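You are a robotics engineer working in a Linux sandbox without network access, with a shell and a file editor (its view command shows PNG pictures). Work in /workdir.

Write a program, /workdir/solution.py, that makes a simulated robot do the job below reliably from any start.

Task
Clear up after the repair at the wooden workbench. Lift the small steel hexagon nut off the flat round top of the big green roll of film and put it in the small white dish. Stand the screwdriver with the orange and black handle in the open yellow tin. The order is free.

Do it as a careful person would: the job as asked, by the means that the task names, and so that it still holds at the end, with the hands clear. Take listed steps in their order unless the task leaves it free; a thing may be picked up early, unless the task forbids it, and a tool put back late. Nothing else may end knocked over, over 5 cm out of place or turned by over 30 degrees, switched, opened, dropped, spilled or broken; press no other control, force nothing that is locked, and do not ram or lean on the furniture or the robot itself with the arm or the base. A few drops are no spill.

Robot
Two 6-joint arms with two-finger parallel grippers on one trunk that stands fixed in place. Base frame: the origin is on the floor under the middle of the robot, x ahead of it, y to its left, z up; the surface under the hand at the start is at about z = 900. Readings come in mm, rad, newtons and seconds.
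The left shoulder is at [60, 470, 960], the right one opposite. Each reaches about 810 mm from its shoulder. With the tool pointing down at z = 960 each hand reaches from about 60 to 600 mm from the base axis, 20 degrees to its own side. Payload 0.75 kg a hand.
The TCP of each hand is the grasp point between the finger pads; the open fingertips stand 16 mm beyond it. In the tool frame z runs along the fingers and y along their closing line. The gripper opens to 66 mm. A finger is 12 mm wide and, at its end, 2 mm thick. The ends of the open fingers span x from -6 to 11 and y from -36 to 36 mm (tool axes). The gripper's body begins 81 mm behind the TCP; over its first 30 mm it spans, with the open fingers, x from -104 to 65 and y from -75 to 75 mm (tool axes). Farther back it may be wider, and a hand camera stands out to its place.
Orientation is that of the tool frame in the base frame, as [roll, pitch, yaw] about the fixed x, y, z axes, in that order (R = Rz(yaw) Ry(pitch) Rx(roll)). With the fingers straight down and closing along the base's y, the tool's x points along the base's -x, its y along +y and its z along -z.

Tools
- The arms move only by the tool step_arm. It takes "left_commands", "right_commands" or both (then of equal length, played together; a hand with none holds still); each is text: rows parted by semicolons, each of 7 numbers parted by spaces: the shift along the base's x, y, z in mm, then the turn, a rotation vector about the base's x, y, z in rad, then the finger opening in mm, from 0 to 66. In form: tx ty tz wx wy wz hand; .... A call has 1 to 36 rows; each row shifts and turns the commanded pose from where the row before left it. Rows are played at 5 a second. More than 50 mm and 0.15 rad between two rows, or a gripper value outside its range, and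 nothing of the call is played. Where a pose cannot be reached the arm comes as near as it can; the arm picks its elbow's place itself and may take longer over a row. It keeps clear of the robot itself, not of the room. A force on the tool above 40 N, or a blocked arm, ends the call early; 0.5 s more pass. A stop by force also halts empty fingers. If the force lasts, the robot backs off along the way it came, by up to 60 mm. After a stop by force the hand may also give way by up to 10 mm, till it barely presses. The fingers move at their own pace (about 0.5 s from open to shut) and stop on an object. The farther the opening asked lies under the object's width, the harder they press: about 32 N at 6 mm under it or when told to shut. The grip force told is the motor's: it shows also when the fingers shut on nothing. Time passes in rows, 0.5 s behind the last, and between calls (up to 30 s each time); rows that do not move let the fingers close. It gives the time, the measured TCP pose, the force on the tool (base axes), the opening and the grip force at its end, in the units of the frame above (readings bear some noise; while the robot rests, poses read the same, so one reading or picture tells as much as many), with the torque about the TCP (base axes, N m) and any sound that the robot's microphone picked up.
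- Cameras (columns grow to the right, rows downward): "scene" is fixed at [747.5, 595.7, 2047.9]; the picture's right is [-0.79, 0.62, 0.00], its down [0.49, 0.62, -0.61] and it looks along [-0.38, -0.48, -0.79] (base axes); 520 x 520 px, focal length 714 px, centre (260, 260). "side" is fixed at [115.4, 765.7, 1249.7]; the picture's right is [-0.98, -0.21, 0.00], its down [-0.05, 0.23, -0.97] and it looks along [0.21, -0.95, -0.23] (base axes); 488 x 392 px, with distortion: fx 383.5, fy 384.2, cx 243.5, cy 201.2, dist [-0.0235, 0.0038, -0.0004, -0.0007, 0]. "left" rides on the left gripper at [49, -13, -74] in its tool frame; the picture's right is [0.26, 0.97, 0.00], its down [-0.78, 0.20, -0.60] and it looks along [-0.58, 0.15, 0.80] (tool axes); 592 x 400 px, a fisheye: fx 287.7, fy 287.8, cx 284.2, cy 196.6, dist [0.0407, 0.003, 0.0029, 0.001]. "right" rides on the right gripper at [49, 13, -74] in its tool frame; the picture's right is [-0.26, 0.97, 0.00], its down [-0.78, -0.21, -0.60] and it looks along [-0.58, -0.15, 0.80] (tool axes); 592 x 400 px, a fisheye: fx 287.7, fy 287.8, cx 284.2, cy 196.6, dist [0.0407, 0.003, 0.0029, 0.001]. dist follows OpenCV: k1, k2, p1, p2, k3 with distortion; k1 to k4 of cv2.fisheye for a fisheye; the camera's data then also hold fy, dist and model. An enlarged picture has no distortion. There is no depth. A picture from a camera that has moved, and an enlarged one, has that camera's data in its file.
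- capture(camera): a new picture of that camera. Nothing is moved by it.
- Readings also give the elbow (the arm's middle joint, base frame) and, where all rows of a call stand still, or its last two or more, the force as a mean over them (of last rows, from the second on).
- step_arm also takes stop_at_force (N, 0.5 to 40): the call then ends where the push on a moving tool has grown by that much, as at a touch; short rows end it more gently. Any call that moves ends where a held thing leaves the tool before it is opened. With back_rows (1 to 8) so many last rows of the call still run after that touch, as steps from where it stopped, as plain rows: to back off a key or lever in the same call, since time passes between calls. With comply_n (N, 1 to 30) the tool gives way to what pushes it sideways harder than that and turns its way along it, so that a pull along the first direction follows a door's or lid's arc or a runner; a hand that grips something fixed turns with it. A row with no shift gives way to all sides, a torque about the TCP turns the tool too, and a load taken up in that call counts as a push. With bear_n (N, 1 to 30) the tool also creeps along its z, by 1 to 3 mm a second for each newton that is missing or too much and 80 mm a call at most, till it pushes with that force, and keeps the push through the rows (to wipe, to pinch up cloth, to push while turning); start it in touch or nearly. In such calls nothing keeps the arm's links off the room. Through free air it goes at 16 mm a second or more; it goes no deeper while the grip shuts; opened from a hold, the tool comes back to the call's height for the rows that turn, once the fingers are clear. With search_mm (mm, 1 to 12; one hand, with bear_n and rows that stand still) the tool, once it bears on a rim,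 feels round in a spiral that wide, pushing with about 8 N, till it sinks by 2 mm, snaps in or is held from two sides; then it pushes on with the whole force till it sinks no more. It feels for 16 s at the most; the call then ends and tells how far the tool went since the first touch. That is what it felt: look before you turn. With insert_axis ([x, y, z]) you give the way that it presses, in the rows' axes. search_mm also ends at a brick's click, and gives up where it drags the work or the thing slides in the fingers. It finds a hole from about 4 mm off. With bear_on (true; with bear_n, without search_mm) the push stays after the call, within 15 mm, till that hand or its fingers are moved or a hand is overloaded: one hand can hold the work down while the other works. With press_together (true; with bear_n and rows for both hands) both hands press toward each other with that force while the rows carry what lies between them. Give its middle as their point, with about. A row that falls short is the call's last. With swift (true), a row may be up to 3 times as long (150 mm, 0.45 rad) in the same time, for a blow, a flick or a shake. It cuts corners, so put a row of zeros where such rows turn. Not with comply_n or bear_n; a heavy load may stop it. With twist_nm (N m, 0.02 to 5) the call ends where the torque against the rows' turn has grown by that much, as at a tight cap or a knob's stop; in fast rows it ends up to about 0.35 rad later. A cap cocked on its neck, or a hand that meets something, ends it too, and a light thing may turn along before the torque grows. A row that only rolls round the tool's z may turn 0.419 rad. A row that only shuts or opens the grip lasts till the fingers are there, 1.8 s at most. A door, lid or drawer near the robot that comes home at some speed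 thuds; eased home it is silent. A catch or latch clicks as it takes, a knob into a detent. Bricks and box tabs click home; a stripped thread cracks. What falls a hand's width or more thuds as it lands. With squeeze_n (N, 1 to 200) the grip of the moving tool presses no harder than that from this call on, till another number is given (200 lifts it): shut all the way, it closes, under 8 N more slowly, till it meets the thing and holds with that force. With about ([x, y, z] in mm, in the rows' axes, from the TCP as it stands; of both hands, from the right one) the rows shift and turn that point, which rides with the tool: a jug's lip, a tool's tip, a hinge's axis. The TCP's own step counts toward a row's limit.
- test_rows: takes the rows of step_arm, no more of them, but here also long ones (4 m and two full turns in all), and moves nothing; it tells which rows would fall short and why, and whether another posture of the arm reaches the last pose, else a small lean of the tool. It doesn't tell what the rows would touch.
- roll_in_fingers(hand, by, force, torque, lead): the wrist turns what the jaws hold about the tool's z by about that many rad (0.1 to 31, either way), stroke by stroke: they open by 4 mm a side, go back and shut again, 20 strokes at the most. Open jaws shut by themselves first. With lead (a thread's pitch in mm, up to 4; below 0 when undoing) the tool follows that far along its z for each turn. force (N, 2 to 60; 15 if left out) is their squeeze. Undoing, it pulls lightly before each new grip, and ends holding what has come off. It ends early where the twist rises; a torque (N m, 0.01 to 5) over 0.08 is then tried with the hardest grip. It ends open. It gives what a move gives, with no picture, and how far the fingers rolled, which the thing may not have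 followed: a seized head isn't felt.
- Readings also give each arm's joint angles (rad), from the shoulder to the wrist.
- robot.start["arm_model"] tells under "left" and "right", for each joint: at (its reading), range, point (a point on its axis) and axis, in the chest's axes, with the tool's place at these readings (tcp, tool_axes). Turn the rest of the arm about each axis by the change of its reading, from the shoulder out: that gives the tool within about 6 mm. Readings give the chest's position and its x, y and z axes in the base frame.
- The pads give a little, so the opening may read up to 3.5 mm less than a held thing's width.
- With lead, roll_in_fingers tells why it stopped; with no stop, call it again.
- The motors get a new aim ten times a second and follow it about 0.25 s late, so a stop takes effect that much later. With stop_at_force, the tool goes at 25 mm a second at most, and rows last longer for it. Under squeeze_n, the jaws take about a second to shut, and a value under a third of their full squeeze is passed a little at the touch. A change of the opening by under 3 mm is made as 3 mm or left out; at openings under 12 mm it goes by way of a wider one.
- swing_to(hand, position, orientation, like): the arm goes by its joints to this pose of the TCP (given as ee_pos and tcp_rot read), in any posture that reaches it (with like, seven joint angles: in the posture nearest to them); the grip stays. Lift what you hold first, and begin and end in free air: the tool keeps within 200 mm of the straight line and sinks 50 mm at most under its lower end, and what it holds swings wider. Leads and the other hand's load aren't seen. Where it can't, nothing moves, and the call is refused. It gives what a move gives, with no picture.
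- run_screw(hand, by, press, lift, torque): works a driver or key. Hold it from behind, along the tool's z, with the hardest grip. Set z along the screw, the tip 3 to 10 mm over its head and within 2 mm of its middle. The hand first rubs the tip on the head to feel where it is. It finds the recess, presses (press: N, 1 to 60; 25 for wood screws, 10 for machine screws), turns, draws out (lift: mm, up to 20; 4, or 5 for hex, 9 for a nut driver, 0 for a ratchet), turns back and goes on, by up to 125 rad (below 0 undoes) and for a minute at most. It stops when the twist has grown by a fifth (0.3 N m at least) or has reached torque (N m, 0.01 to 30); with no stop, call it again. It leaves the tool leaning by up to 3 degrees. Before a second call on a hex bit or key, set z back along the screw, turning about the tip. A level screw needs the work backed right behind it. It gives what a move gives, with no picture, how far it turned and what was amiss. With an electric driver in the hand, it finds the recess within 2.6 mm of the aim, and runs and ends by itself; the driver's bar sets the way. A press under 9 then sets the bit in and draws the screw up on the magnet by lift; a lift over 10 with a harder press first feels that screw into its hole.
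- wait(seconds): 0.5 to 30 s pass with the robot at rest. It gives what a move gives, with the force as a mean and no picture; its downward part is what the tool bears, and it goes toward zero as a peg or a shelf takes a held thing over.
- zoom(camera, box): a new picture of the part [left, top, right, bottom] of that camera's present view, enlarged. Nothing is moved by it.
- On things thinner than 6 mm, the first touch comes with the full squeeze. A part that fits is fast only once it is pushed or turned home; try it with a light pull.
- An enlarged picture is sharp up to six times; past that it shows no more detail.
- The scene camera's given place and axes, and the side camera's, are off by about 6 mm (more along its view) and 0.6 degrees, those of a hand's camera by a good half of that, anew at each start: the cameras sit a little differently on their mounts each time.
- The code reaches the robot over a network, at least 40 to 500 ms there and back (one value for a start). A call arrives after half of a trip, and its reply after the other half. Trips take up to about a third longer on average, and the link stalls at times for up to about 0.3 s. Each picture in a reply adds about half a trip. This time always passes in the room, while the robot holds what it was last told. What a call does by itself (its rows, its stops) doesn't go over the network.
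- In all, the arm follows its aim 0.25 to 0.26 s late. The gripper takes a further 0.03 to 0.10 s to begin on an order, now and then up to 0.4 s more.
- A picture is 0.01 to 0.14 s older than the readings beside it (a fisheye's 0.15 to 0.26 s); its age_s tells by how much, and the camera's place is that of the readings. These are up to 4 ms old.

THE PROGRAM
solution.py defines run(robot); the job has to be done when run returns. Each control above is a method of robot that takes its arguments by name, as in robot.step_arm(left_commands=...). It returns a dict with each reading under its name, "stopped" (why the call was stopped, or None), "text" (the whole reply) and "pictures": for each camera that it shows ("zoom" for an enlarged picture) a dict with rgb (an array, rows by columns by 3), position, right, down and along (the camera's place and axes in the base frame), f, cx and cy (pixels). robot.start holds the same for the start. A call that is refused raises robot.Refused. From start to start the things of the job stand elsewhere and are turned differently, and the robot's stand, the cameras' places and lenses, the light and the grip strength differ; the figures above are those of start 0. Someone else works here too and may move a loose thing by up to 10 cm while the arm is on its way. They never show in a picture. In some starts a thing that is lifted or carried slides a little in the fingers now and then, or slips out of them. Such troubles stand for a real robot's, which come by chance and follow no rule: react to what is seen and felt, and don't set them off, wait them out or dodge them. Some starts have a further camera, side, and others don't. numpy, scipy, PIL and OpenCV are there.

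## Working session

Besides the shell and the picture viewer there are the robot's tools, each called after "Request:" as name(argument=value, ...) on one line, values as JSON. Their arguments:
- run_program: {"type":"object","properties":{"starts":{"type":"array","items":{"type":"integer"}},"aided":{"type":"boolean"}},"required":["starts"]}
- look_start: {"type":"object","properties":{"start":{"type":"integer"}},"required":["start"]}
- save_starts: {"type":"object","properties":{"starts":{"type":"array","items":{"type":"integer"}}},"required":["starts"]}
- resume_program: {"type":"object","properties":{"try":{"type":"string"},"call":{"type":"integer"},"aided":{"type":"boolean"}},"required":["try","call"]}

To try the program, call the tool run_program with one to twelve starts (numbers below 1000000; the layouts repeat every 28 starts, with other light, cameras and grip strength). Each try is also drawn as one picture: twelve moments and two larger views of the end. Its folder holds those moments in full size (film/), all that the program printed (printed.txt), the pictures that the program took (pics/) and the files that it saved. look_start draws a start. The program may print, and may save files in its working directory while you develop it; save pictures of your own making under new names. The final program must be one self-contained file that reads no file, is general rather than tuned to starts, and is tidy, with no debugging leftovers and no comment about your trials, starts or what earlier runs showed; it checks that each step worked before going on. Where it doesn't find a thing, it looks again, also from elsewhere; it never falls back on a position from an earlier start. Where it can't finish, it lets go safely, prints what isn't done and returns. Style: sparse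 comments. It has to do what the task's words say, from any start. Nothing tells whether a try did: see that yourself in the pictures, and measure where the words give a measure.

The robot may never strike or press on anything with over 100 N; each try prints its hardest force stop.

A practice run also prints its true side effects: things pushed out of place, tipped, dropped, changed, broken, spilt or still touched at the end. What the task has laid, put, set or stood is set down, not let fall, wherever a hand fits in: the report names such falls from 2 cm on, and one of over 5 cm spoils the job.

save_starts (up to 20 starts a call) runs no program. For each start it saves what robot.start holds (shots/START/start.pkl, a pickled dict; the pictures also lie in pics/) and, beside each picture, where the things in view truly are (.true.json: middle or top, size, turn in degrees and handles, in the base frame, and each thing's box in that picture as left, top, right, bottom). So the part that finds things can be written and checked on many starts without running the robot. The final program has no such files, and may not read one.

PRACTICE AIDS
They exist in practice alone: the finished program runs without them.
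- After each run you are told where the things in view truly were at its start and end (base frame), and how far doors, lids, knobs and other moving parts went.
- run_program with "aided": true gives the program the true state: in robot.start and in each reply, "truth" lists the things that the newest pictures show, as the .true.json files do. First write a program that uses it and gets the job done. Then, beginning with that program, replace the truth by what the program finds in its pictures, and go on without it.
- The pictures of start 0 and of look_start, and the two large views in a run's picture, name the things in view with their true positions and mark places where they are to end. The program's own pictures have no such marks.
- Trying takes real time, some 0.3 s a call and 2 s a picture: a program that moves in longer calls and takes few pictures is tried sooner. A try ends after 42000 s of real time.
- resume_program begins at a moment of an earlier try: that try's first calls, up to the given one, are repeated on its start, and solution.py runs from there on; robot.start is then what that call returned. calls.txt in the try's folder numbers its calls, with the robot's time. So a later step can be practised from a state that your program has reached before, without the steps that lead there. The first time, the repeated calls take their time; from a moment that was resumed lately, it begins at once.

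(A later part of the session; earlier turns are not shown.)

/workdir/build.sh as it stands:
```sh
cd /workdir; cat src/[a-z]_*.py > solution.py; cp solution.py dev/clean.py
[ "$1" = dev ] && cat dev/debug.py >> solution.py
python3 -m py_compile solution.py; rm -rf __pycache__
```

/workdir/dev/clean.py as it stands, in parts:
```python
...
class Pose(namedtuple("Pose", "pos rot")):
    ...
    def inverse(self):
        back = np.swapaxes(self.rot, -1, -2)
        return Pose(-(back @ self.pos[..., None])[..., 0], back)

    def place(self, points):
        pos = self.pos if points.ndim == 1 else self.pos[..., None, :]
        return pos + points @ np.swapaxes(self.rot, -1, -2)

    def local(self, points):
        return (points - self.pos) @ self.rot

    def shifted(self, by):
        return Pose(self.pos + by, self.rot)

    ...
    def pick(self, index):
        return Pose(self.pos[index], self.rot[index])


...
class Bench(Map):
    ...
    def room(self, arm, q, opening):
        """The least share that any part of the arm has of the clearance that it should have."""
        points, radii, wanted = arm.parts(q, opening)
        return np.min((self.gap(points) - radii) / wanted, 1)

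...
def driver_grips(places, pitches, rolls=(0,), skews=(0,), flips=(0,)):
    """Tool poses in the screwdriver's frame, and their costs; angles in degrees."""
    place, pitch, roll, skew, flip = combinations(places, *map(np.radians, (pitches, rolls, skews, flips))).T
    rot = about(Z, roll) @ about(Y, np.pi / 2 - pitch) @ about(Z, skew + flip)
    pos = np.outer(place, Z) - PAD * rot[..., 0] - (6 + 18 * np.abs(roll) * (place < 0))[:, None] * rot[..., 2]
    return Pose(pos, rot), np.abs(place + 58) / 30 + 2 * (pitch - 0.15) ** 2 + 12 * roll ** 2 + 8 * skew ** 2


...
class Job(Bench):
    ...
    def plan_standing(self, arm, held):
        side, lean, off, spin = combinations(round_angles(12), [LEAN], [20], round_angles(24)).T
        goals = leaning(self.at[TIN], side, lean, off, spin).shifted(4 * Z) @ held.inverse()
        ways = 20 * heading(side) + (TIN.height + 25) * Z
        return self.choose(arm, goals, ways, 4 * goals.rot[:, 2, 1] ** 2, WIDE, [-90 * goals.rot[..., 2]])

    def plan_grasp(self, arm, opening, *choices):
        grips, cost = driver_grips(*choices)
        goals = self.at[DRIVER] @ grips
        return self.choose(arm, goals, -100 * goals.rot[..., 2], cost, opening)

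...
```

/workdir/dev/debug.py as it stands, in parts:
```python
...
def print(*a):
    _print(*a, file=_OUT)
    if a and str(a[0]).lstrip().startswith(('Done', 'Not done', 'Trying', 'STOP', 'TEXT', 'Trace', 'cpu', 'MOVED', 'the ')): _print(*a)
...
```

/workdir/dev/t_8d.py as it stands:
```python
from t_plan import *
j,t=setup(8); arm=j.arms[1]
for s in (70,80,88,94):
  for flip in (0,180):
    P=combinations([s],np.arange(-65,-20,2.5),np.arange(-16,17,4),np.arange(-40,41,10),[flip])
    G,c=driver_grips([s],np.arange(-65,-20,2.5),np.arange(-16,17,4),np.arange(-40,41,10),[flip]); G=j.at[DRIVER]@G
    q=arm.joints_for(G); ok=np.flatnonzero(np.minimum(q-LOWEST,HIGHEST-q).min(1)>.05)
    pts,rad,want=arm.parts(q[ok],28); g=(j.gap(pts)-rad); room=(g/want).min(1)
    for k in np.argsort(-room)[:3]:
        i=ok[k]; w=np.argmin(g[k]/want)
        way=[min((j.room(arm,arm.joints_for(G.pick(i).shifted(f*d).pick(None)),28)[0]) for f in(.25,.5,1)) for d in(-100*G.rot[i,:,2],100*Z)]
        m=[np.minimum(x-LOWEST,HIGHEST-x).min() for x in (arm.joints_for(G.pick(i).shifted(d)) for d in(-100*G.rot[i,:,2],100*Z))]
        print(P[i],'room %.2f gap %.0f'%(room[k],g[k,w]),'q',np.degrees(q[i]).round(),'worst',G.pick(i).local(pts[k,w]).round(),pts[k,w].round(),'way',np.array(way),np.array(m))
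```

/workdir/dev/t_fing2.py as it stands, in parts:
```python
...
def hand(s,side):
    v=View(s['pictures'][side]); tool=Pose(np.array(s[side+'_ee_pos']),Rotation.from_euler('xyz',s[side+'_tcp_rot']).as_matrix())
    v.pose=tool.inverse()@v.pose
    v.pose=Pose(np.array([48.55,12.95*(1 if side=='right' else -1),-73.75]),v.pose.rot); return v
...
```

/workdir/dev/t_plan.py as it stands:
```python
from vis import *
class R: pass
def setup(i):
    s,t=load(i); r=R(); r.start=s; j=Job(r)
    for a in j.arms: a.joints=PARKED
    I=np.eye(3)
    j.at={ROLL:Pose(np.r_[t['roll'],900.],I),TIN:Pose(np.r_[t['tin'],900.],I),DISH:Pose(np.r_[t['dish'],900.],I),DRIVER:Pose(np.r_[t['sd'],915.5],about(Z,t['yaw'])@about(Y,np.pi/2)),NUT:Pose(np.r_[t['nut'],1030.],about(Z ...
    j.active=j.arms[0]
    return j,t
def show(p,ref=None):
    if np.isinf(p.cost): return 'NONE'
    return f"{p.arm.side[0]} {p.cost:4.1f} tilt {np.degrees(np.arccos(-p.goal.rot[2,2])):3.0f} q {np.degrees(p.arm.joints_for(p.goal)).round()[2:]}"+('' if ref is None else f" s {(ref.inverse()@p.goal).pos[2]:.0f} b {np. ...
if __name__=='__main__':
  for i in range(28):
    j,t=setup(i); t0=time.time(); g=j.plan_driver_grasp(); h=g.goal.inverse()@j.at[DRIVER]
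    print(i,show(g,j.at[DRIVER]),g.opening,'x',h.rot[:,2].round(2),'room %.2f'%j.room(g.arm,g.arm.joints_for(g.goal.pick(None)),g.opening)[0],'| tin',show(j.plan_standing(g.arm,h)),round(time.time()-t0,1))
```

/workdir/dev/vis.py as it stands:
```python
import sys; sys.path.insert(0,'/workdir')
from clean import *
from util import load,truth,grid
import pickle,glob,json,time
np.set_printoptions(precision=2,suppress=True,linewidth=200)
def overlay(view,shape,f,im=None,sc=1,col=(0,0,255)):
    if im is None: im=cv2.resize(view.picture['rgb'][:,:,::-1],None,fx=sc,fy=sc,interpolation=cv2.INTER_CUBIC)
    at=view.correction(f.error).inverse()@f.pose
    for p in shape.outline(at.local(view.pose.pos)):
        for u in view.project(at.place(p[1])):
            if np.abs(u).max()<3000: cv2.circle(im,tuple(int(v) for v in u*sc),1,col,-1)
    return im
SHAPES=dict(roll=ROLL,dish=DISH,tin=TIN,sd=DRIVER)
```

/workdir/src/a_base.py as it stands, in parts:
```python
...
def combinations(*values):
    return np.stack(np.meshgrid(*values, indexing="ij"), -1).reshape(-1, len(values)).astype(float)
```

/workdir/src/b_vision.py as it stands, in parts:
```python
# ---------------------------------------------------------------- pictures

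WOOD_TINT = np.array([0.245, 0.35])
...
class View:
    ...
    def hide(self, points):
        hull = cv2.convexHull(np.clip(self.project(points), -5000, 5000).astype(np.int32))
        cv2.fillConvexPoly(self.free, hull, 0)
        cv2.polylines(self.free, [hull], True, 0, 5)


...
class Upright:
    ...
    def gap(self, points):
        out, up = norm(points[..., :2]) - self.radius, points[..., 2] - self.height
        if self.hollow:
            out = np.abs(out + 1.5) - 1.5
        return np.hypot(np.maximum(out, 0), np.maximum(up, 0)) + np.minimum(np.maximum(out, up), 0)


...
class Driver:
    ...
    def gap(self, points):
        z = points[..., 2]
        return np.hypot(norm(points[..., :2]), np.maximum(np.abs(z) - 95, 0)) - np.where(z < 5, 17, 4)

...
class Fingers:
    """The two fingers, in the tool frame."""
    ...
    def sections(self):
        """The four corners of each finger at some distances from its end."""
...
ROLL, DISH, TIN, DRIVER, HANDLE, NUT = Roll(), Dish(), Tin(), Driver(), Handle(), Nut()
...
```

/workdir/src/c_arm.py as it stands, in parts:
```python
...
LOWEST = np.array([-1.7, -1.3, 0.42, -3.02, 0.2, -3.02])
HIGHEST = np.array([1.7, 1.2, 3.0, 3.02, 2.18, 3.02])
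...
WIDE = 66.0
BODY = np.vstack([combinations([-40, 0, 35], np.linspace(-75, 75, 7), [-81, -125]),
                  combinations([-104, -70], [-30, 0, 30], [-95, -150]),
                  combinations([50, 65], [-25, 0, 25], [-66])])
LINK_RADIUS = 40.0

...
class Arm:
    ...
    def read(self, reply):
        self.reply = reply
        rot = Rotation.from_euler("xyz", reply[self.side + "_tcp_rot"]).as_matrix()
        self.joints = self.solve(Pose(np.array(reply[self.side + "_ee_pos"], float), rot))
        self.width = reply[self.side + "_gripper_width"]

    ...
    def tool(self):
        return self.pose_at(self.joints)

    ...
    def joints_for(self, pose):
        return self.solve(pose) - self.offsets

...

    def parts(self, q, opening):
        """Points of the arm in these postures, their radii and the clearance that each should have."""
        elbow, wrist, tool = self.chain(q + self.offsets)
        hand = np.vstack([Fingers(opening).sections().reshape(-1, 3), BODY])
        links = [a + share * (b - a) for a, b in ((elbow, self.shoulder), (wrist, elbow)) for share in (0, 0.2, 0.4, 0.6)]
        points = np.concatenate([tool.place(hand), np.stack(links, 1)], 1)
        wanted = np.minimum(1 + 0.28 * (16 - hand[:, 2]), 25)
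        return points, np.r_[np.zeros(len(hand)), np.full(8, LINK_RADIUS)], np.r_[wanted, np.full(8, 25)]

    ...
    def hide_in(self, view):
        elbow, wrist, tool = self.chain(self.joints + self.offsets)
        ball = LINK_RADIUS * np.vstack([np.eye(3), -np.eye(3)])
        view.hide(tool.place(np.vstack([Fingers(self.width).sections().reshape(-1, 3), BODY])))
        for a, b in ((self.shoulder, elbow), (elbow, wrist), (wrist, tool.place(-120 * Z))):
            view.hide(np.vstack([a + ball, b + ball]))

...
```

View /tmp/show.jpg

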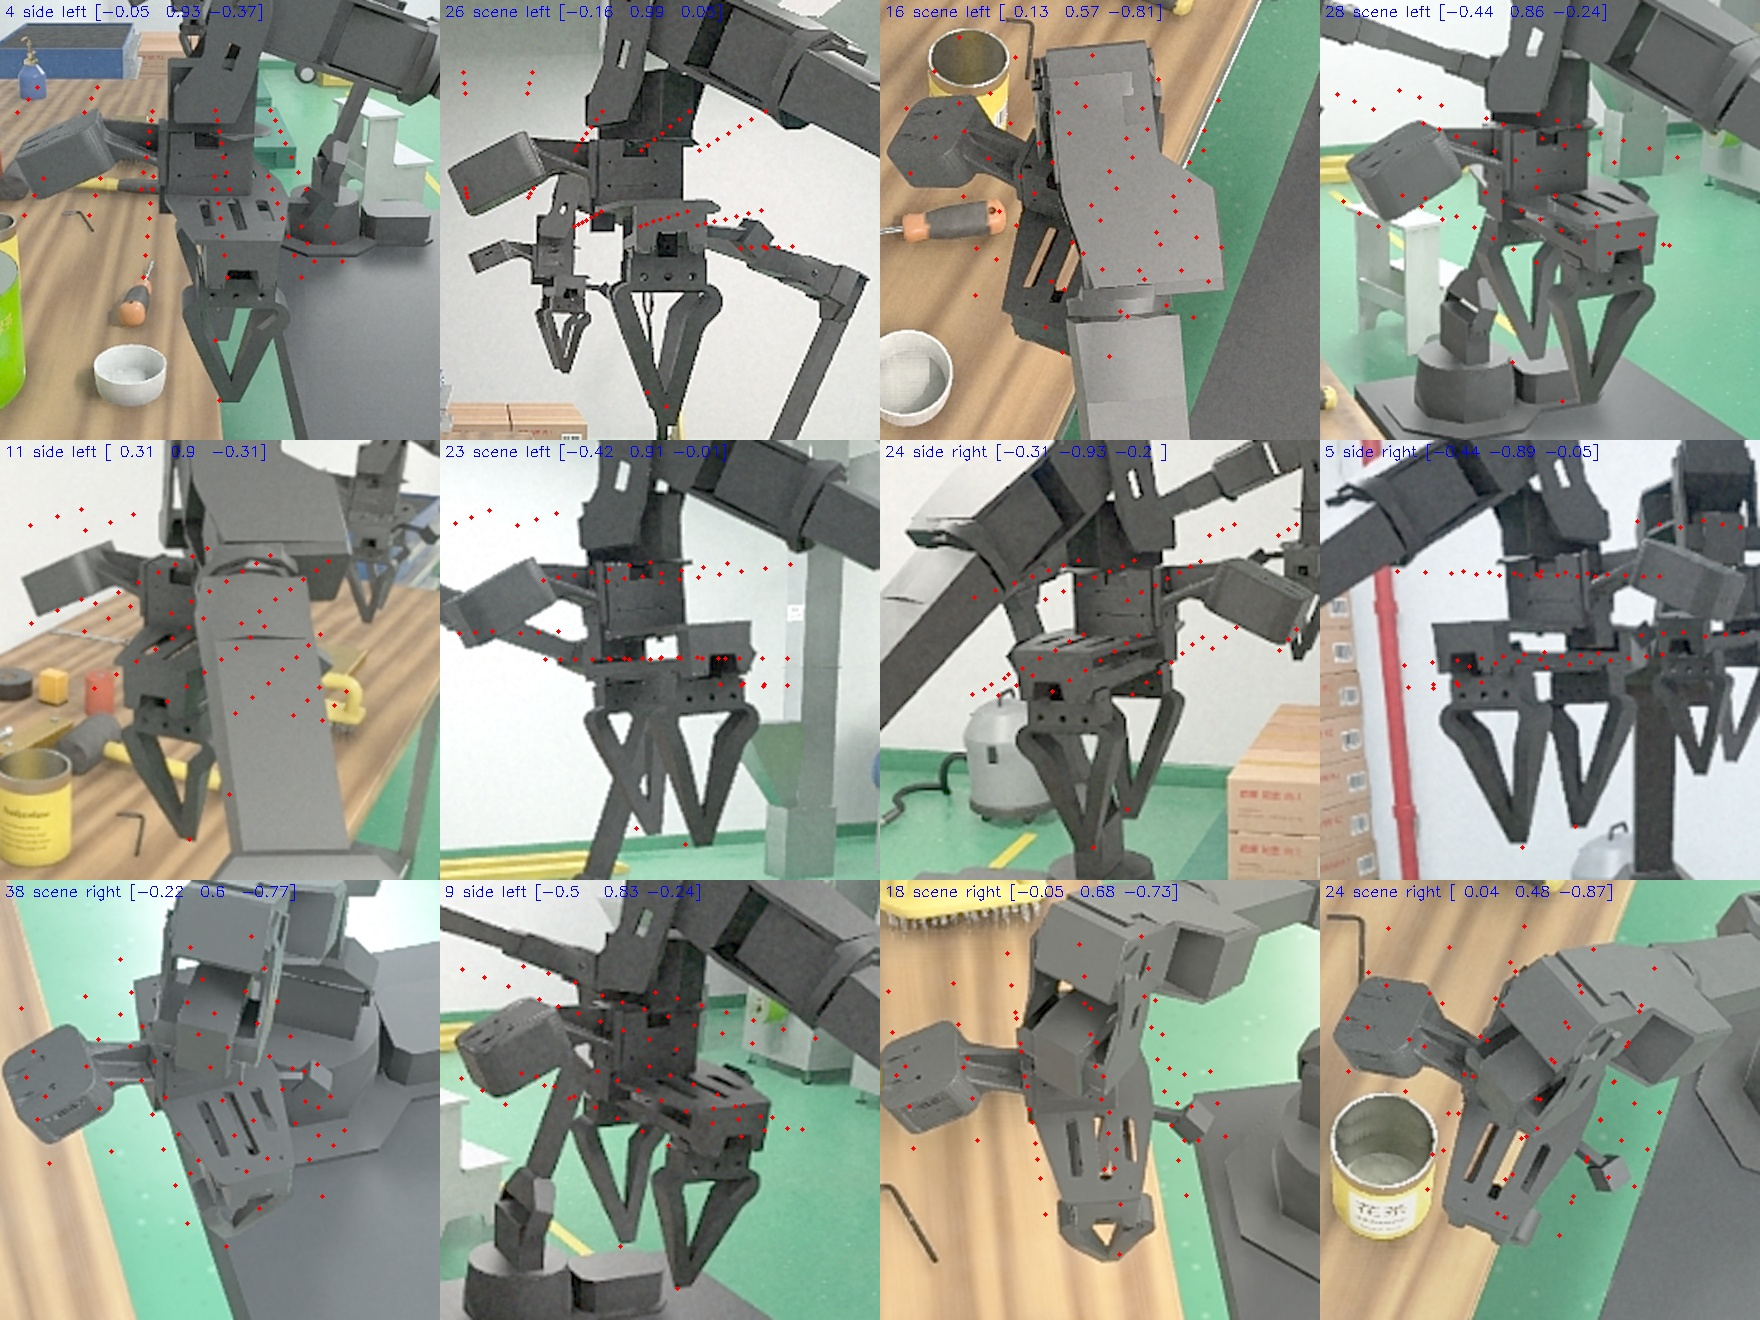

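```bash
cd /workdir && cat > dev/sub.py <<'E'
def sub(p,*pairs):
    p='/workdir/src/'+p; s=open(p).read()
    for a,b in pairs:
        assert s.count(a)==1,(p,a,s.count(a))
        s=s.replace(a,b)
    open(p,'w').write(s)
E
cd dev; python3 - <<'E'
from sub import sub
sub('a_base.py',('''# ---------------------------------------------------------------- pictures
''','''# ---------------------------------------------------------------- pictures
''')) if 0 else None
s=open('../src/a_base.py').read().rstrip('\n')+'''


def block(*spans):
    return combinations(*(np.linspace(a, b, int((b - a) / 25) + 2) for a, b in spans))


'''
open('../src/a_base.py','w').write(s)
sub('c_arm.py',('''BODY = np.vstack([combinations([-40, 0, 35], np.linspace(-75, 75, 7), [-81, -125]),
                  combinations([-104, -70], [-30, 0, 30], [-95, -150]),
                  combinations([50, 65], [-25, 0, 25], [-66])])
''','''BODY = np.vstack([block((-23, 23), (-75, 75), (-97, -73)), block((-34, 32), (-33, 33), (-170, -73)),
                  block((-107, -60), (-23, 23), (-132, -88)), block((45, 65), (-24, 24), (-92, -74))])
'''))
E
cd ..; sh build.sh; cd dev; python3 t_8d.py | cut -c1-150;  python3 t_plan.py
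```

```text
[ 70.  -47.5   0.  -30.    0. ] room -0.24 gap -0 q [15. 62. 28. 45. 73. 77.] worst [ -1. -16.  16.] [ 643. -162.  900.] way [ 0.6  -0.01] [ 0.26 -0.2
[ 70. -50.   0. -30.   0.] room -0.26 gap -0 q [15. 60. 32. 48. 71. 74.] worst [ -1. -16.  16.] [ 643. -162.  900.] way [0.4  0.06] [ 0.33 -0.22]
[ 70.  -47.5   0.  -20.    0. ] room -0.32 gap -8 q [15. 61. 29. 45. 72. 87.] worst [ 23. -75. -73.] [ 568. -213.  964.] way [ 0.27 -0.32] [ 0.27 -0.2
[ 70.  -57.5  -8.  -30.  180. ] room 0.08 gap 2 q [  13.   64.   27.   57.   75. -103.] worst [ 65.  24. -74.] [ 646. -266.  902.] way [0.62 0.11] [ 0
[ 70.  -57.5  -4.  -30.  180. ] room 0.06 gap 2 q [  13.   60.   35.   57.   70. -109.] worst [-23.  75. -73.] [ 567. -225.  951.] way [0.64 0.06] [ 0
[ 70. -55.  -4. -30. 180.] room 0.02 gap 1 q [  14.   61.   32.   54.   72. -106.] worst [-23.  75. -73.] [ 568. -224.  954.] way [0.74 0.02] [ 0.32 -
[ 80. -45.   0. -20.   0.] room -0.08 gap -2 q [15. 60. 29. 42. 74. 88.] worst [ 23. -75. -73.] [ 567. -221.  966.] way [ 0.52 -0.08] [ 0.24 -0.22]
[ 80.  -47.5   4.  -20.    0. ] room -0.08 gap -2 q [15. 55. 41. 46. 66. 79.] worst [-107.  -23.  -88.] [ 647. -319.  898.] way [ 0.56 -0.08] [ 0.44 -
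[ 80.  -47.5   0.  -20.    0. ] room -0.13 gap -3 q [14. 59. 33. 46. 72. 85.] worst [-107.  -23.  -88.] [ 646. -318.  897.] way [ 0.54 -0.01] [ 0.31 -
[ 80.  -52.5  -4.  -30.  180. ] room 0.31 gap 8 q [  13.   60.   32.   52.   73. -105.] worst [-23.  75. -73.] [ 567. -232.  957.] way [1.03 0.31] [ 0
[ 80. -55.  -4. -30. 180.] room 0.29 gap 7 q [  13.   59.   35.   55.   72. -108.] worst [ 65.  24. -74.] [ 646. -276.  907.] way [0.86 0.36] [ 0.34 -
[ 80. -55.  -8. -30. 180.] room 0.26 gap 7 q [  13.   64.   27.   54.   76. -102.] worst [ 65.  24. -74.] [ 645. -276.  907.] way [0.83 0.42] [ 0.19 -
[ 88. -45.   0. -20.   0.] room 0.12 gap 3 q [14. 58. 33. 43. 73. 86.] worst [-107.  -23.  -88.] [ 644. -327.  903.] way [0.81 0.18] [ 0.27 -0.22]
[ 88. -45.   4. -20.   0.] room 0.12 gap 3 q [14. 54. 41. 43. 67. 81.] worst [ 23. -75. -73.] [ 562. -229.  961.] way [0.75 0.12] [ 0.43 -0.22]
[ 88.  -42.5   0.  -20.    0. ] room 0.11 gap 3 q [15. 60. 29. 40. 75. 89.] worst [ 23. -75. -73.] [ 566. -227.  969.] way [0.7  0.11] [ 0.19 -0.22]
[ 88. -50.  -4. -30. 180.] room 0.53 gap 13 q [  13.   60.   31.   49.   75. -104.] worst [-23.  75. -73.] [ 566. -238.  960.] way [1.25 0.53] [ 0.23 
[ 88.  -52.5  -4.  -30.  180. ] room 0.47 gap 12 q [  13.   59.   35.   52.   73. -107.] worst [ 65.  24. -74.] [ 645. -284.  912.] way [1.07 0.59] [ 
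[ 88. -55.  -8. -20. 180.] room 0.30 gap 8 q [ 12.  62.  30.  55.  76. -93.] worst [ 65.  24. -74.] [ 632. -283.  908.] way [0.87 0.42] [ 0.21 -0.22]
[ 94.  -42.5   0.  -20.    0. ] room 0.31 gap 8 q [14. 58. 32. 40. 75. 87.] worst [ 23. -75. -73.] [ 565. -233.  969.] way [0.92 0.31] [ 0.21 -0.22]
[ 94.  -42.5   4.  -20.    0. ] room 0.25 gap 6 q [15. 54. 40. 40. 68. 82.] worst [ 23. -75. -73.] [ 561. -232.  963.] way [0.86 0.25] [ 0.39 -0.22]
[ 94. -40.   0. -20.   0.] room 0.23 gap 6 q [15. 60. 27. 37. 77. 90.] worst [ 23. -75. -73.] [ 565. -230.  971.] way [0.8  0.23] [ 0.12 -0.22]
[ 94.  -47.5  -4.  -30.  180. ] room 0.67 gap 1 q [  13.   60.   30.   46.   76. -102.] worst [ 8. 16. 16.] [ 638. -186.  901.] way [1.38 0.68] [ 0.17
[ 94. -50.  -4. -30. 180.] room 0.65 gap 16 q [  13.   59.   34.   49.   74. -105.] worst [ 65.  24. -74.] [ 644. -290.  916.] way [1.29 0.75] [ 0.25 
[ 94.  -52.5  -8.  -20.  180. ] room 0.48 gap 12 q [ 12.  63.  28.  52.  78. -91.] worst [ 65.  24. -74.] [ 632. -289.  912.] way [1.08 0.57] [ 0.14 -
0 r  0.4 tilt  19 q [  30.   -2.   77. -115.] s -40 b -10 58 x [-0.98  0.   -0.17] room 1.43 | tin r  0.4 tilt  80 q [79. 86. 71. 72.] 0.7
1 r -3.8 tilt  13 q [  56.   -4.   72. -122.] s -53 b -10 58 x [-0.98  0.   -0.17] room 1.88 | tin r  0.4 tilt  80 q [98. 90. 68. 63.] 1.0
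2 r -4.3 tilt  20 q [ 67. -20.  72.  75.] s -57 b 20 58 x [-0.94 -0.    0.34] room 1.11 | tin r  0.3 tilt  90 q [131. 100.  79.  46.] 1.0
3 l -4.0 tilt  20 q [94. -7. 48. 18.] s -57 b 20 58 x [-0.94  0.    0.34] room 1.88 | tin l  0.7 tilt  85 q [63. 97. 43. 61.] 1.0
4 r -3.8 tilt  10 q [ 71.   6.  69. 145.] s -54 b -10 58 x [-0.98  0.   -0.17] room 1.99 | tin r  0.5 tilt  83 q [ 75. -98.  45. -61.] 0.9
5 r -3.9 tilt  31 q [ 62. -30.  66.  56.] s -59 b 30 58 x [-0.87 -0.    0.5 ] room 1.03 | tin r  0.4 tilt  80 q [104.  97.  56.  59.] 0.4
6 r -4.2 tilt  30 q [ 54. -10.  54.  20.] s -58 b 30 58 x [-0.87 -0.    0.5 ] room 1.67 | tin r  0.3 tilt  80 q [118.  87.  77.  58.] 0.3
7 l -0.4 tilt  41 q [ 63.  39.  55. -57.] s -61 b 40 58 x [-0.77  0.    0.64] room 0.49 | tin l  0.4 tilt  70 q [ 77. -76.  46. -86.] 0.2
8 r 21.4 tilt  55 q [  43.   56.   68. -105.] s 91 b -55 28 x [ 0.54  0.2  -0.82] room 0.28 | tin NONE 0.1
9 r -4.3 tilt  20 q [ 93.  15.  52. -43.] s -57 b 20 58 x [-0.94 -0.    0.34] room 1.89 | tin r  0.4 tilt  90 q [ 94. 123.  47.  47.] 0.8
10 r -2.8 tilt  10 q [  73.   -9.   72. -113.] s -41 b -10 58 x [-0.98  0.   -0.17] room 0.94 | tin r  0.9 tilt  90 q [115.  96.  82.  32.] 0.9
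11 r  3.1 tilt  31 q [  48.  -19.   60. -125.] s -5 b -30 58 x [-0.87  0.   -0.5 ] room 1.22 | tin NONE 0.4
12 r -2.3 tilt  10 q [ 59.   3.  73. 162.] s -41 b -10 58 x [-0.98  0.   -0.17] room 1.99 | tin r  0.9 tilt  90 q [100.  93.  85.  39.] 1.0
13 r -3.5 tilt  19 q [ 75.  19.  75. -34.] s -57 b 10 58 x [-0.98 -0.    0.17] room 1.30 | tin r  0.3 tilt  60 q [92. 61. 83. 76.] 0.6
14 r -2.1 tilt  19 q [ 93. -19.  73. -15.] s -40 b -10 58 x [-0.98  0.   -0.17] room 0.84 | tin r  0.3 tilt  80 q [111.  92.  68.  59.] 1.1
15 r -4.3 tilt  20 q [ 62. -19.  73.  71.] s -57 b 20 58 x [-0.94 -0.    0.34] room 1.89 | tin r  0.3 tilt  90 q [120.  94.  85.  50.] 0.9
16 r -4.1 tilt  21 q [ 69. -15.  61.  21.] s -58 b 20 58 x [-0.94  0.    0.34] room 1.25 | tin r  0.3 tilt  90 q [101.  97.  79.  59.] 0.4
17 l -3.1 tilt  21 q [44. -7. 68. 41.] s -45 b 20 58 x [-0.94  0.    0.34] room 1.71 | tin l  0.6 tilt  89 q [ 96. 127.  44.  35.] 0.6
18 r -4.4 tilt  10 q [119.   7.  54. -38.] s -56 b 10 58 x [-0.98 -0.    0.17] room 2.05 | tin r  0.4 tilt  60 q [81. 62. 64. 91.] 0.8
19 r -2.6 tilt  25 q [ 47.  21.  71. -96.] s -59 b 20 58 x [-0.94  0.    0.34] room 0.90 | tin r  0.3 tilt  90 q [111.  96.  81.  53.] 0.3
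20 r  6.2 tilt  30 q [ 69.  22.  53. 133.] s 94 b -30 28 x [-0.87 -0.   -0.5 ] room 1.07 | tin NONE 0.3
21 r  1.8 tilt  25 q [  41.  -11.   66. -114.] s -38 b -20 58 x [-0.94 -0.   -0.34] room 0.69 | tin r  2.5 tilt  93 q [101. -98.  83. -43.] 0.4
22 r -4.3 tilt  10 q [ 94. -10.  66.  76.] s -56 b 10 58 x [-0.98  0.    0.17] room 2.05 | tin r  0.4 tilt  60 q [ 84. -63.  65. -89.] 1.0
23 r -3.3 tilt   0 q [ 64.   0.  81. -80.] s -42 b 0 58 x [-1.  0.  0.] room 0.92 | tin r  0.3 tilt  70 q [99. 68. 89. 65.] 1.2
24 r -4.3 tilt  20 q [ 61. -15.  66.  47.] s -57 b 20 58 x [-0.94  0.    0.34] room 1.05 | tin r  0.3 tilt  90 q [123.  94.  86.  49.] 0.5
25 l  2.2 tilt  31 q [54. 29. 69. 94.] s -31 b -30 58 x [-0.87  0.   -0.5 ] room 1.06 | tin NONE 0.6
26 r -3.5 tilt  13 q [ 59.   5.  71. 118.] s -53 b -10 58 x [-0.98 -0.   -0.17] room 2.13 | tin r  0.7 tilt  88 q [ 72. 102.  53.  51.] 0.8
27 r -2.5 tilt  19 q [  49.    5.   68. -136.] s -40 b -10 58 x [-0.98  0.   -0.17] room 1.43 | tin r  0.4 tilt  80 q [81. 99. 43. 69.] 0.7
```

```bash
cd /workdir/dev; python3 - <<'E'
from sub import sub
sub('c_arm.py',('''                  block((-107, -60), (-23, 23), (-132, -88)), block((45, 65), (-24, 24), (-92, -74))])
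''','''                  block((-107, -60), (-23, 23), (-132, -88))])
LENS = block((-5, 16), (-12, 12), (-18, 2))
'''),
('''        hand = np.vstack([Fingers(opening).sections().reshape(-1, 3), BODY])
''','''        hand = self.hand(opening)
'''),
('''    def parts(self''','''    def hand(self, opening):
        return np.vstack([Fingers(opening).sections().reshape(-1, 3), BODY, self.mount.pos + LENS])

    def parts(self'''),
("view.hide(tool.place(np.vstack([Fingers(self.width).sections().reshape(-1, 3), BODY])))","view.hide(tool.place(self.hand(self.width)))"))
E
cd ..; sh build.sh; cd dev; cat > t_20.py <<'E'
from t_plan import *
for i in map(int,sys.argv[1:]):
  j,t=setup(i); print('layout',i,'tin',t['tin'],'roll',t['roll'],'sd',t['sd'],np.degrees(t['yaw']))
  for arm in j.arms:
    for s in(-80,-58,-45,-30,-12,20):
      ch=([s],np.arange(-50,51,5),np.arange(-24,25,8),[0],[0,180]); P=combinations(*ch); G,c=driver_grips(*ch); G=j.at[DRIVER]@G; w=58 if s<0 else 28
      q=arm.joints_for(G); ok=np.flatnonzero(np.minimum(q-LOWEST,HIGHEST-q).min(1)>.05)
      if not len(ok): continue
      pts,rad,want=arm.parts(q[ok],w); g=(j.gap(pts)-rad); room=(g/want).min(1); k=np.argmax(np.minimum(room,1)*10-c[ok]); n=ok[k]; x=np.argmin(g[k]/want)
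      print('  ',arm.side,P[n],'room %.2f gap %.0f'%(room[k],g[k,x]),'q3',np.degrees(q[n,2]).round(),'worst',G.pick(n).local(pts[k,x]).round(),pts[k,x].round())
E
python3 t_20.py 20 7 21; python3 t_8d.py | cut -c1-150 | grep -E "^\[ (80|88).*180"
```

```text
layout 20 tin [432. -11.] roll [600. 275.] sd [548.   2.] -109.0
   left [-80.  15.  16.   0.   0.] room 0.45 gap 11 q3 30.0 worst [ 63. -23. -91.] [559. 172. 989.]
   left [-58.  20.  16.   0.   0.] room 0.90 gap 1 q3 29.0 worst [  8. -31.  16.] [541.  69. 901.]
   left [-45.  25.  16.   0.   0.] room 0.70 gap 1 q3 30.0 worst [  8. -31.  16.] [537.  56. 901.]
   left [-30.  30.  16.   0.   0.] room 0.54 gap 1 q3 30.0 worst [  8. -31.  16.] [532.  41. 901.]
   left [-12.  35.  16.   0.   0.] room 0.43 gap 0 q3 29.0 worst [  8. -31.  16.] [526.  23. 900.]
   left [20. 45. 24.  0.  0.] room -0.52 gap -1 q3 43.0 worst [  8. -16.  16.] [530. -17. 899.]
   right [-80. -50.  16.   0. 180.] room -0.07 gap -2 q3 30.0 worst [ 23.  75. -97.] [461.  16. 947.]
   right [-58. -50.   0.   0.   0.] room -0.35 gap -9 q3 32.0 worst [-107.  -23.  -88.] [499. -71. 891.]
   right [-45. -50.  -8.   0. 180.] room -0.10 gap -2 q3 30.0 worst [ 23.  75. -97.] [469. -22. 978.]
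   right [-30. -50. -16.   0. 180.] room 0.10 gap 2 q3 33.0 worst [ 64.   1. -72.] [525. -67. 922.]
   right [-12. -45. -16.   0. 180.] room 0.25 gap 6 q3 33.0 worst [ 23.  75. -73.] [472. -37. 980.]
   right [ 20. -35. -16.   0.   0.] room 0.51 gap 13 q3 33.0 worst [ -0. -75. -73.] [474. -45. 997.]
layout 7 tin [ 354. -121.] roll [550. 232.] sd [588.  53.] -8.0
   left [-80.  45.   8.   0.   0.] room 0.89 gap 22 q3 74.0 worst [-23.  75. -73.] [ 479.  133. 1002.]
   left [-58.  25.  16.   0. 180.] room 0.66 gap 1 q3 30.0 worst [-1. 31. 16.] [524.  34. 901.]
   left [-45.  30.  16.   0.   0.] room 0.54 gap 1 q3 30.0 worst [  8. -31.  16.] [538.  32. 901.]
   left [-30.  35.  16.   0.   0.] room 0.43 gap 0 q3 34.0 worst [  8. -31.  16.] [553.  30. 900.]
   left [-12.  40.  16.   0.   0.] room 0.38 gap 0 q3 36.0 worst [  8. -31.  16.] [572.  27. 900.]
   left [ 20.  40.   8.   0. 180.] room -0.09 gap -1 q3 28.0 worst [-11. -16. -10.] [589.  68. 921.]
   right [-80.  50.  16.   0.   0.] room 0.41 gap 0 q3 29.0 worst [  8. -31.  16.] [506.  36. 900.]
   right [-58.  35.  24.   0.   0.] room -1.43 gap -1 q3 30.0 worst [  8. -31.  16.] [524.  35. 899.]
   right [-45.  40.  24.   0.   0.] room -1.61 gap -2 q3 28.0 worst [  8. -31.  16.] [538.  33. 898.]
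   right [-30.  50.  24.   0.   0.] room -1.86 gap -2 q3 28.0 worst [  8. -31.  16.] [554.  31. 898.]
layout 21 tin [ 503. -233.] roll [552. 130.] sd [517. -37.] 163.0
   left [-80. -50.  16.   0.   0.] room -0.85 gap -21 q3 30.0 worst [ 23. -75. -97.] [554.  51. 976.]
   left [-58. -50.   8.   0.   0.] room -0.63 gap -16 q3 36.0 worst [ 23. -75. -97.] [532.  48. 987.]
   left [-45. -50.   0.   0. 180.] room -0.20 gap -5 q3 30.0 worst [-23.  75. -97.] [ 523.   40. 1002.]
   left [-30. -50.  -8.   0. 180.] room -0.04 gap -1 q3 32.0 worst [ 66.  -1. -71.] [449. -17. 918.]
   left [-12. -45.  -8.   0. 180.] room 0.28 gap 7 q3 33.0 worst [-23.  75. -73.] [ 510.   32. 1002.]
   left [ 20. -40. -16.   0. 180.] room 0.81 gap 1 q3 30.0 worst [  8. -16.  16.] [497. -44. 901.]
   right [-80. -25. -16.   0. 180.] room 0.70 gap 1 q3 30.0 worst [  8. -31.  16.] [583. -87. 901.]
   right [-58. -20. -16.   0. 180.] room 0.83 gap 21 q3 33.0 worst [ 23.  75. -73.] [ 543.   10. 1006.]
   right [-45. -15. -16.   0. 180.] room 0.82 gap 20 q3 30.0 worst [ 23.  75. -73.] [ 536.   11. 1009.]
   right [-30. -10. -16.   0. 180.] room 0.81 gap 20 q3 28.0 worst [ 23.  75. -73.] [ 528.   12. 1012.]
   right [-12.  -5. -16.   0. 180.] room 0.82 gap 20 q3 28.0 worst [ 23.  75. -73.] [ 517.   15. 1015.]
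   right [ 20.  -5. -16.   0.   0.] room 0.81 gap 20 q3 45.0 worst [ 23. -75. -73.] [ 525.   13. 1013.]
[ 80.  -52.5  -4.  -30.  180. ] room 0.31 gap 8 q [  13.   60.   32.   52.   73. -105.] worst [-23.  75. -73.] [ 567. -232.  957.] way [1.02 0.31] [ 0
[ 80. -50.  -4. -30. 180.] room 0.26 gap 6 q [  14.   62.   28.   48.   75. -102.] worst [-23.  75. -73.] [ 567. -230.  960.] way [0.95 0.26] [ 0.2  -
[ 80. -55.  -4. -30. 180.] room 0.23 gap 6 q [  13.   59.   35.   55.   72. -108.] worst [ 64.  25. -72.] [ 645. -274.  906.] way [0.81 0.36] [ 0.34 -
[ 88. -50.  -4. -30. 180.] room 0.53 gap 13 q [  13.   60.   31.   49.   75. -104.] worst [-23.  75. -73.] [ 566. -238.  960.] way [1.23 0.53] [ 0.23 
[ 88.  -52.5  -4.  -30.  180. ] room 0.41 gap 10 q [  13.   59.   35.   52.   73. -107.] worst [ 64.  25. -72.] [ 644. -282.  910.] way [1.02 0.59] [ 
[ 88.  -57.5  -8.   10.  180. ] room 0.32 gap 8 q [ 11.  62.  32.  58.  75. -66.] worst [-23.  75. -73.] [ 587. -217. 1000.] way [0.86 0.4 ] [ 0.26 -0
```

```bash
cd /workdir/dev; cat > t_x.py <<'E'
from t_plan import *
for i in (20,7):
  j,t=setup(i); arm=j.arms[0]
  for pitch in np.arange(10,41,5):
    p=j.plan_grasp(arm,58,[-70,-58,-45],[pitch],np.arange(-16,17,4)); print(pitch,show(p,j.at[DRIVER]),end=' ')
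    if np.isfinite(p.cost):
        print([j.room(arm,arm.joints_for(p.goal.shifted(f*p.way).pick(None)),58)[0].round(2) for f in(0,.25,.5,1)],show(j.plan_standing(arm,p.goal.inverse()@j.at[DRIVER])))
    else:
        G,c=driver_grips([-58],[pitch],[16]); G=j.at[DRIVER]@G
        for f in(0,.25,.5,1):
            g=G.shifted(-100*f*G.rot[...,2]); q=arm.joints_for(g); pts,rad,want=arm.parts(q,58); r=((j.gap(pts)-rad)/want)[0]; x=r.argmin(); print('%.2f'%r[x],g.pick(0).local(pts[0,x]).round(),end=' ')
        print()
E
python3 t_x.py
```

```text
10 NONE 0.68 [  9. -34.  16.] 1.44 [ 64.  -1. -91.] 1.40 [ 64.  -1. -70.] 1.96 [ 65. -28. -70.] 
15 l 10.3 tilt  22 q [ 27. -10.  77.  76.] s -70 b 15 [np.float64(0.85), np.float64(0.61), np.float64(0.44), np.float64(1.32)] l  0.4 tilt  95 q [109. 135.  53.  35.]
20 l 11.5 tilt  25 q [ 29. -16.  75.  79.] s -59 b 20 [np.float64(0.9), np.float64(0.72), np.float64(0.39), np.float64(0.94)] l  0.4 tilt  90 q [108. 130.  48.  39.]
25 l  7.3 tilt  29 q [ 30. -21.  73.  81.] s -47 b 25 [np.float64(0.7), np.float64(0.91), np.float64(0.49), np.float64(0.53)] l  0.4 tilt  84 q [ 103. -117.   46.  -54.]
30 NONE 0.54 [  8. -31.  16.] 0.09 [ 63. -23. -91.] -0.39 [ 63. -23. -91.] 0.06 [ 63. -23. -71.] 
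35 NONE 0.13 [  32.  -33. -170.] -0.18 [ 63. -23. -91.] -0.74 [ 63. -23. -91.] -0.43 [ 63. -23. -71.] 
40 NONE -0.32 [  32.  -33. -170.] -0.40 [ 63. -23. -91.] -1.04 [ 63. -23. -91.] -0.96 [ 63. -23. -71.] 
10 NONE -8.91 [43. -9. 27.] -14.26 [39. -2. 31.] 0.84 [ 23. 105. -54.] 1.86 [ 37.  93. -10.] 
15 NONE -5.62 [ 31. -16.  22.] -5.86 [ 36. -11.  24.] 1.20 [  9.  96. -62.] 2.60 [ 22.  84. -21.] 
20 NONE -2.21 [ 19. -24.  18.] 0.93 [ -9.  84. -70.] 1.55 [ 18.  87. -69.] 2.62 [414. 274. -54.] 
25 l  5.6 tilt  28 q [ 40.  25.  79. -42.] s -71 b 25 [np.float64(0.72), np.float64(1.03), np.float64(1.72), np.float64(3.3)] l  0.4 tilt  85 q [ 81. -98.  55. -64.]
30 l  2.7 tilt  32 q [ 49.  30.  71. -46.] s -72 b 30 [np.float64(0.76), np.float64(1.09), np.float64(1.76), np.float64(3.01)] l  0.4 tilt  80 q [ 79. -90.  53. -71.]
35 l  2.5 tilt  37 q [ 57.  35.  64. -51.] s -73 b 35 [np.float64(0.82), np.float64(1.17), np.float64(1.8), np.float64(2.8)] l  0.4 tilt  75 q [ 77. -82.  51. -79.]
40 l  2.4 tilt  41 q [ 64.  41.  59. -57.] s -74 b 40 [np.float64(0.89), np.float64(1.28), np.float64(1.85), np.float64(2.68)] l  0.4 tilt  70 q [ 74. -73.  51. -87.]
```

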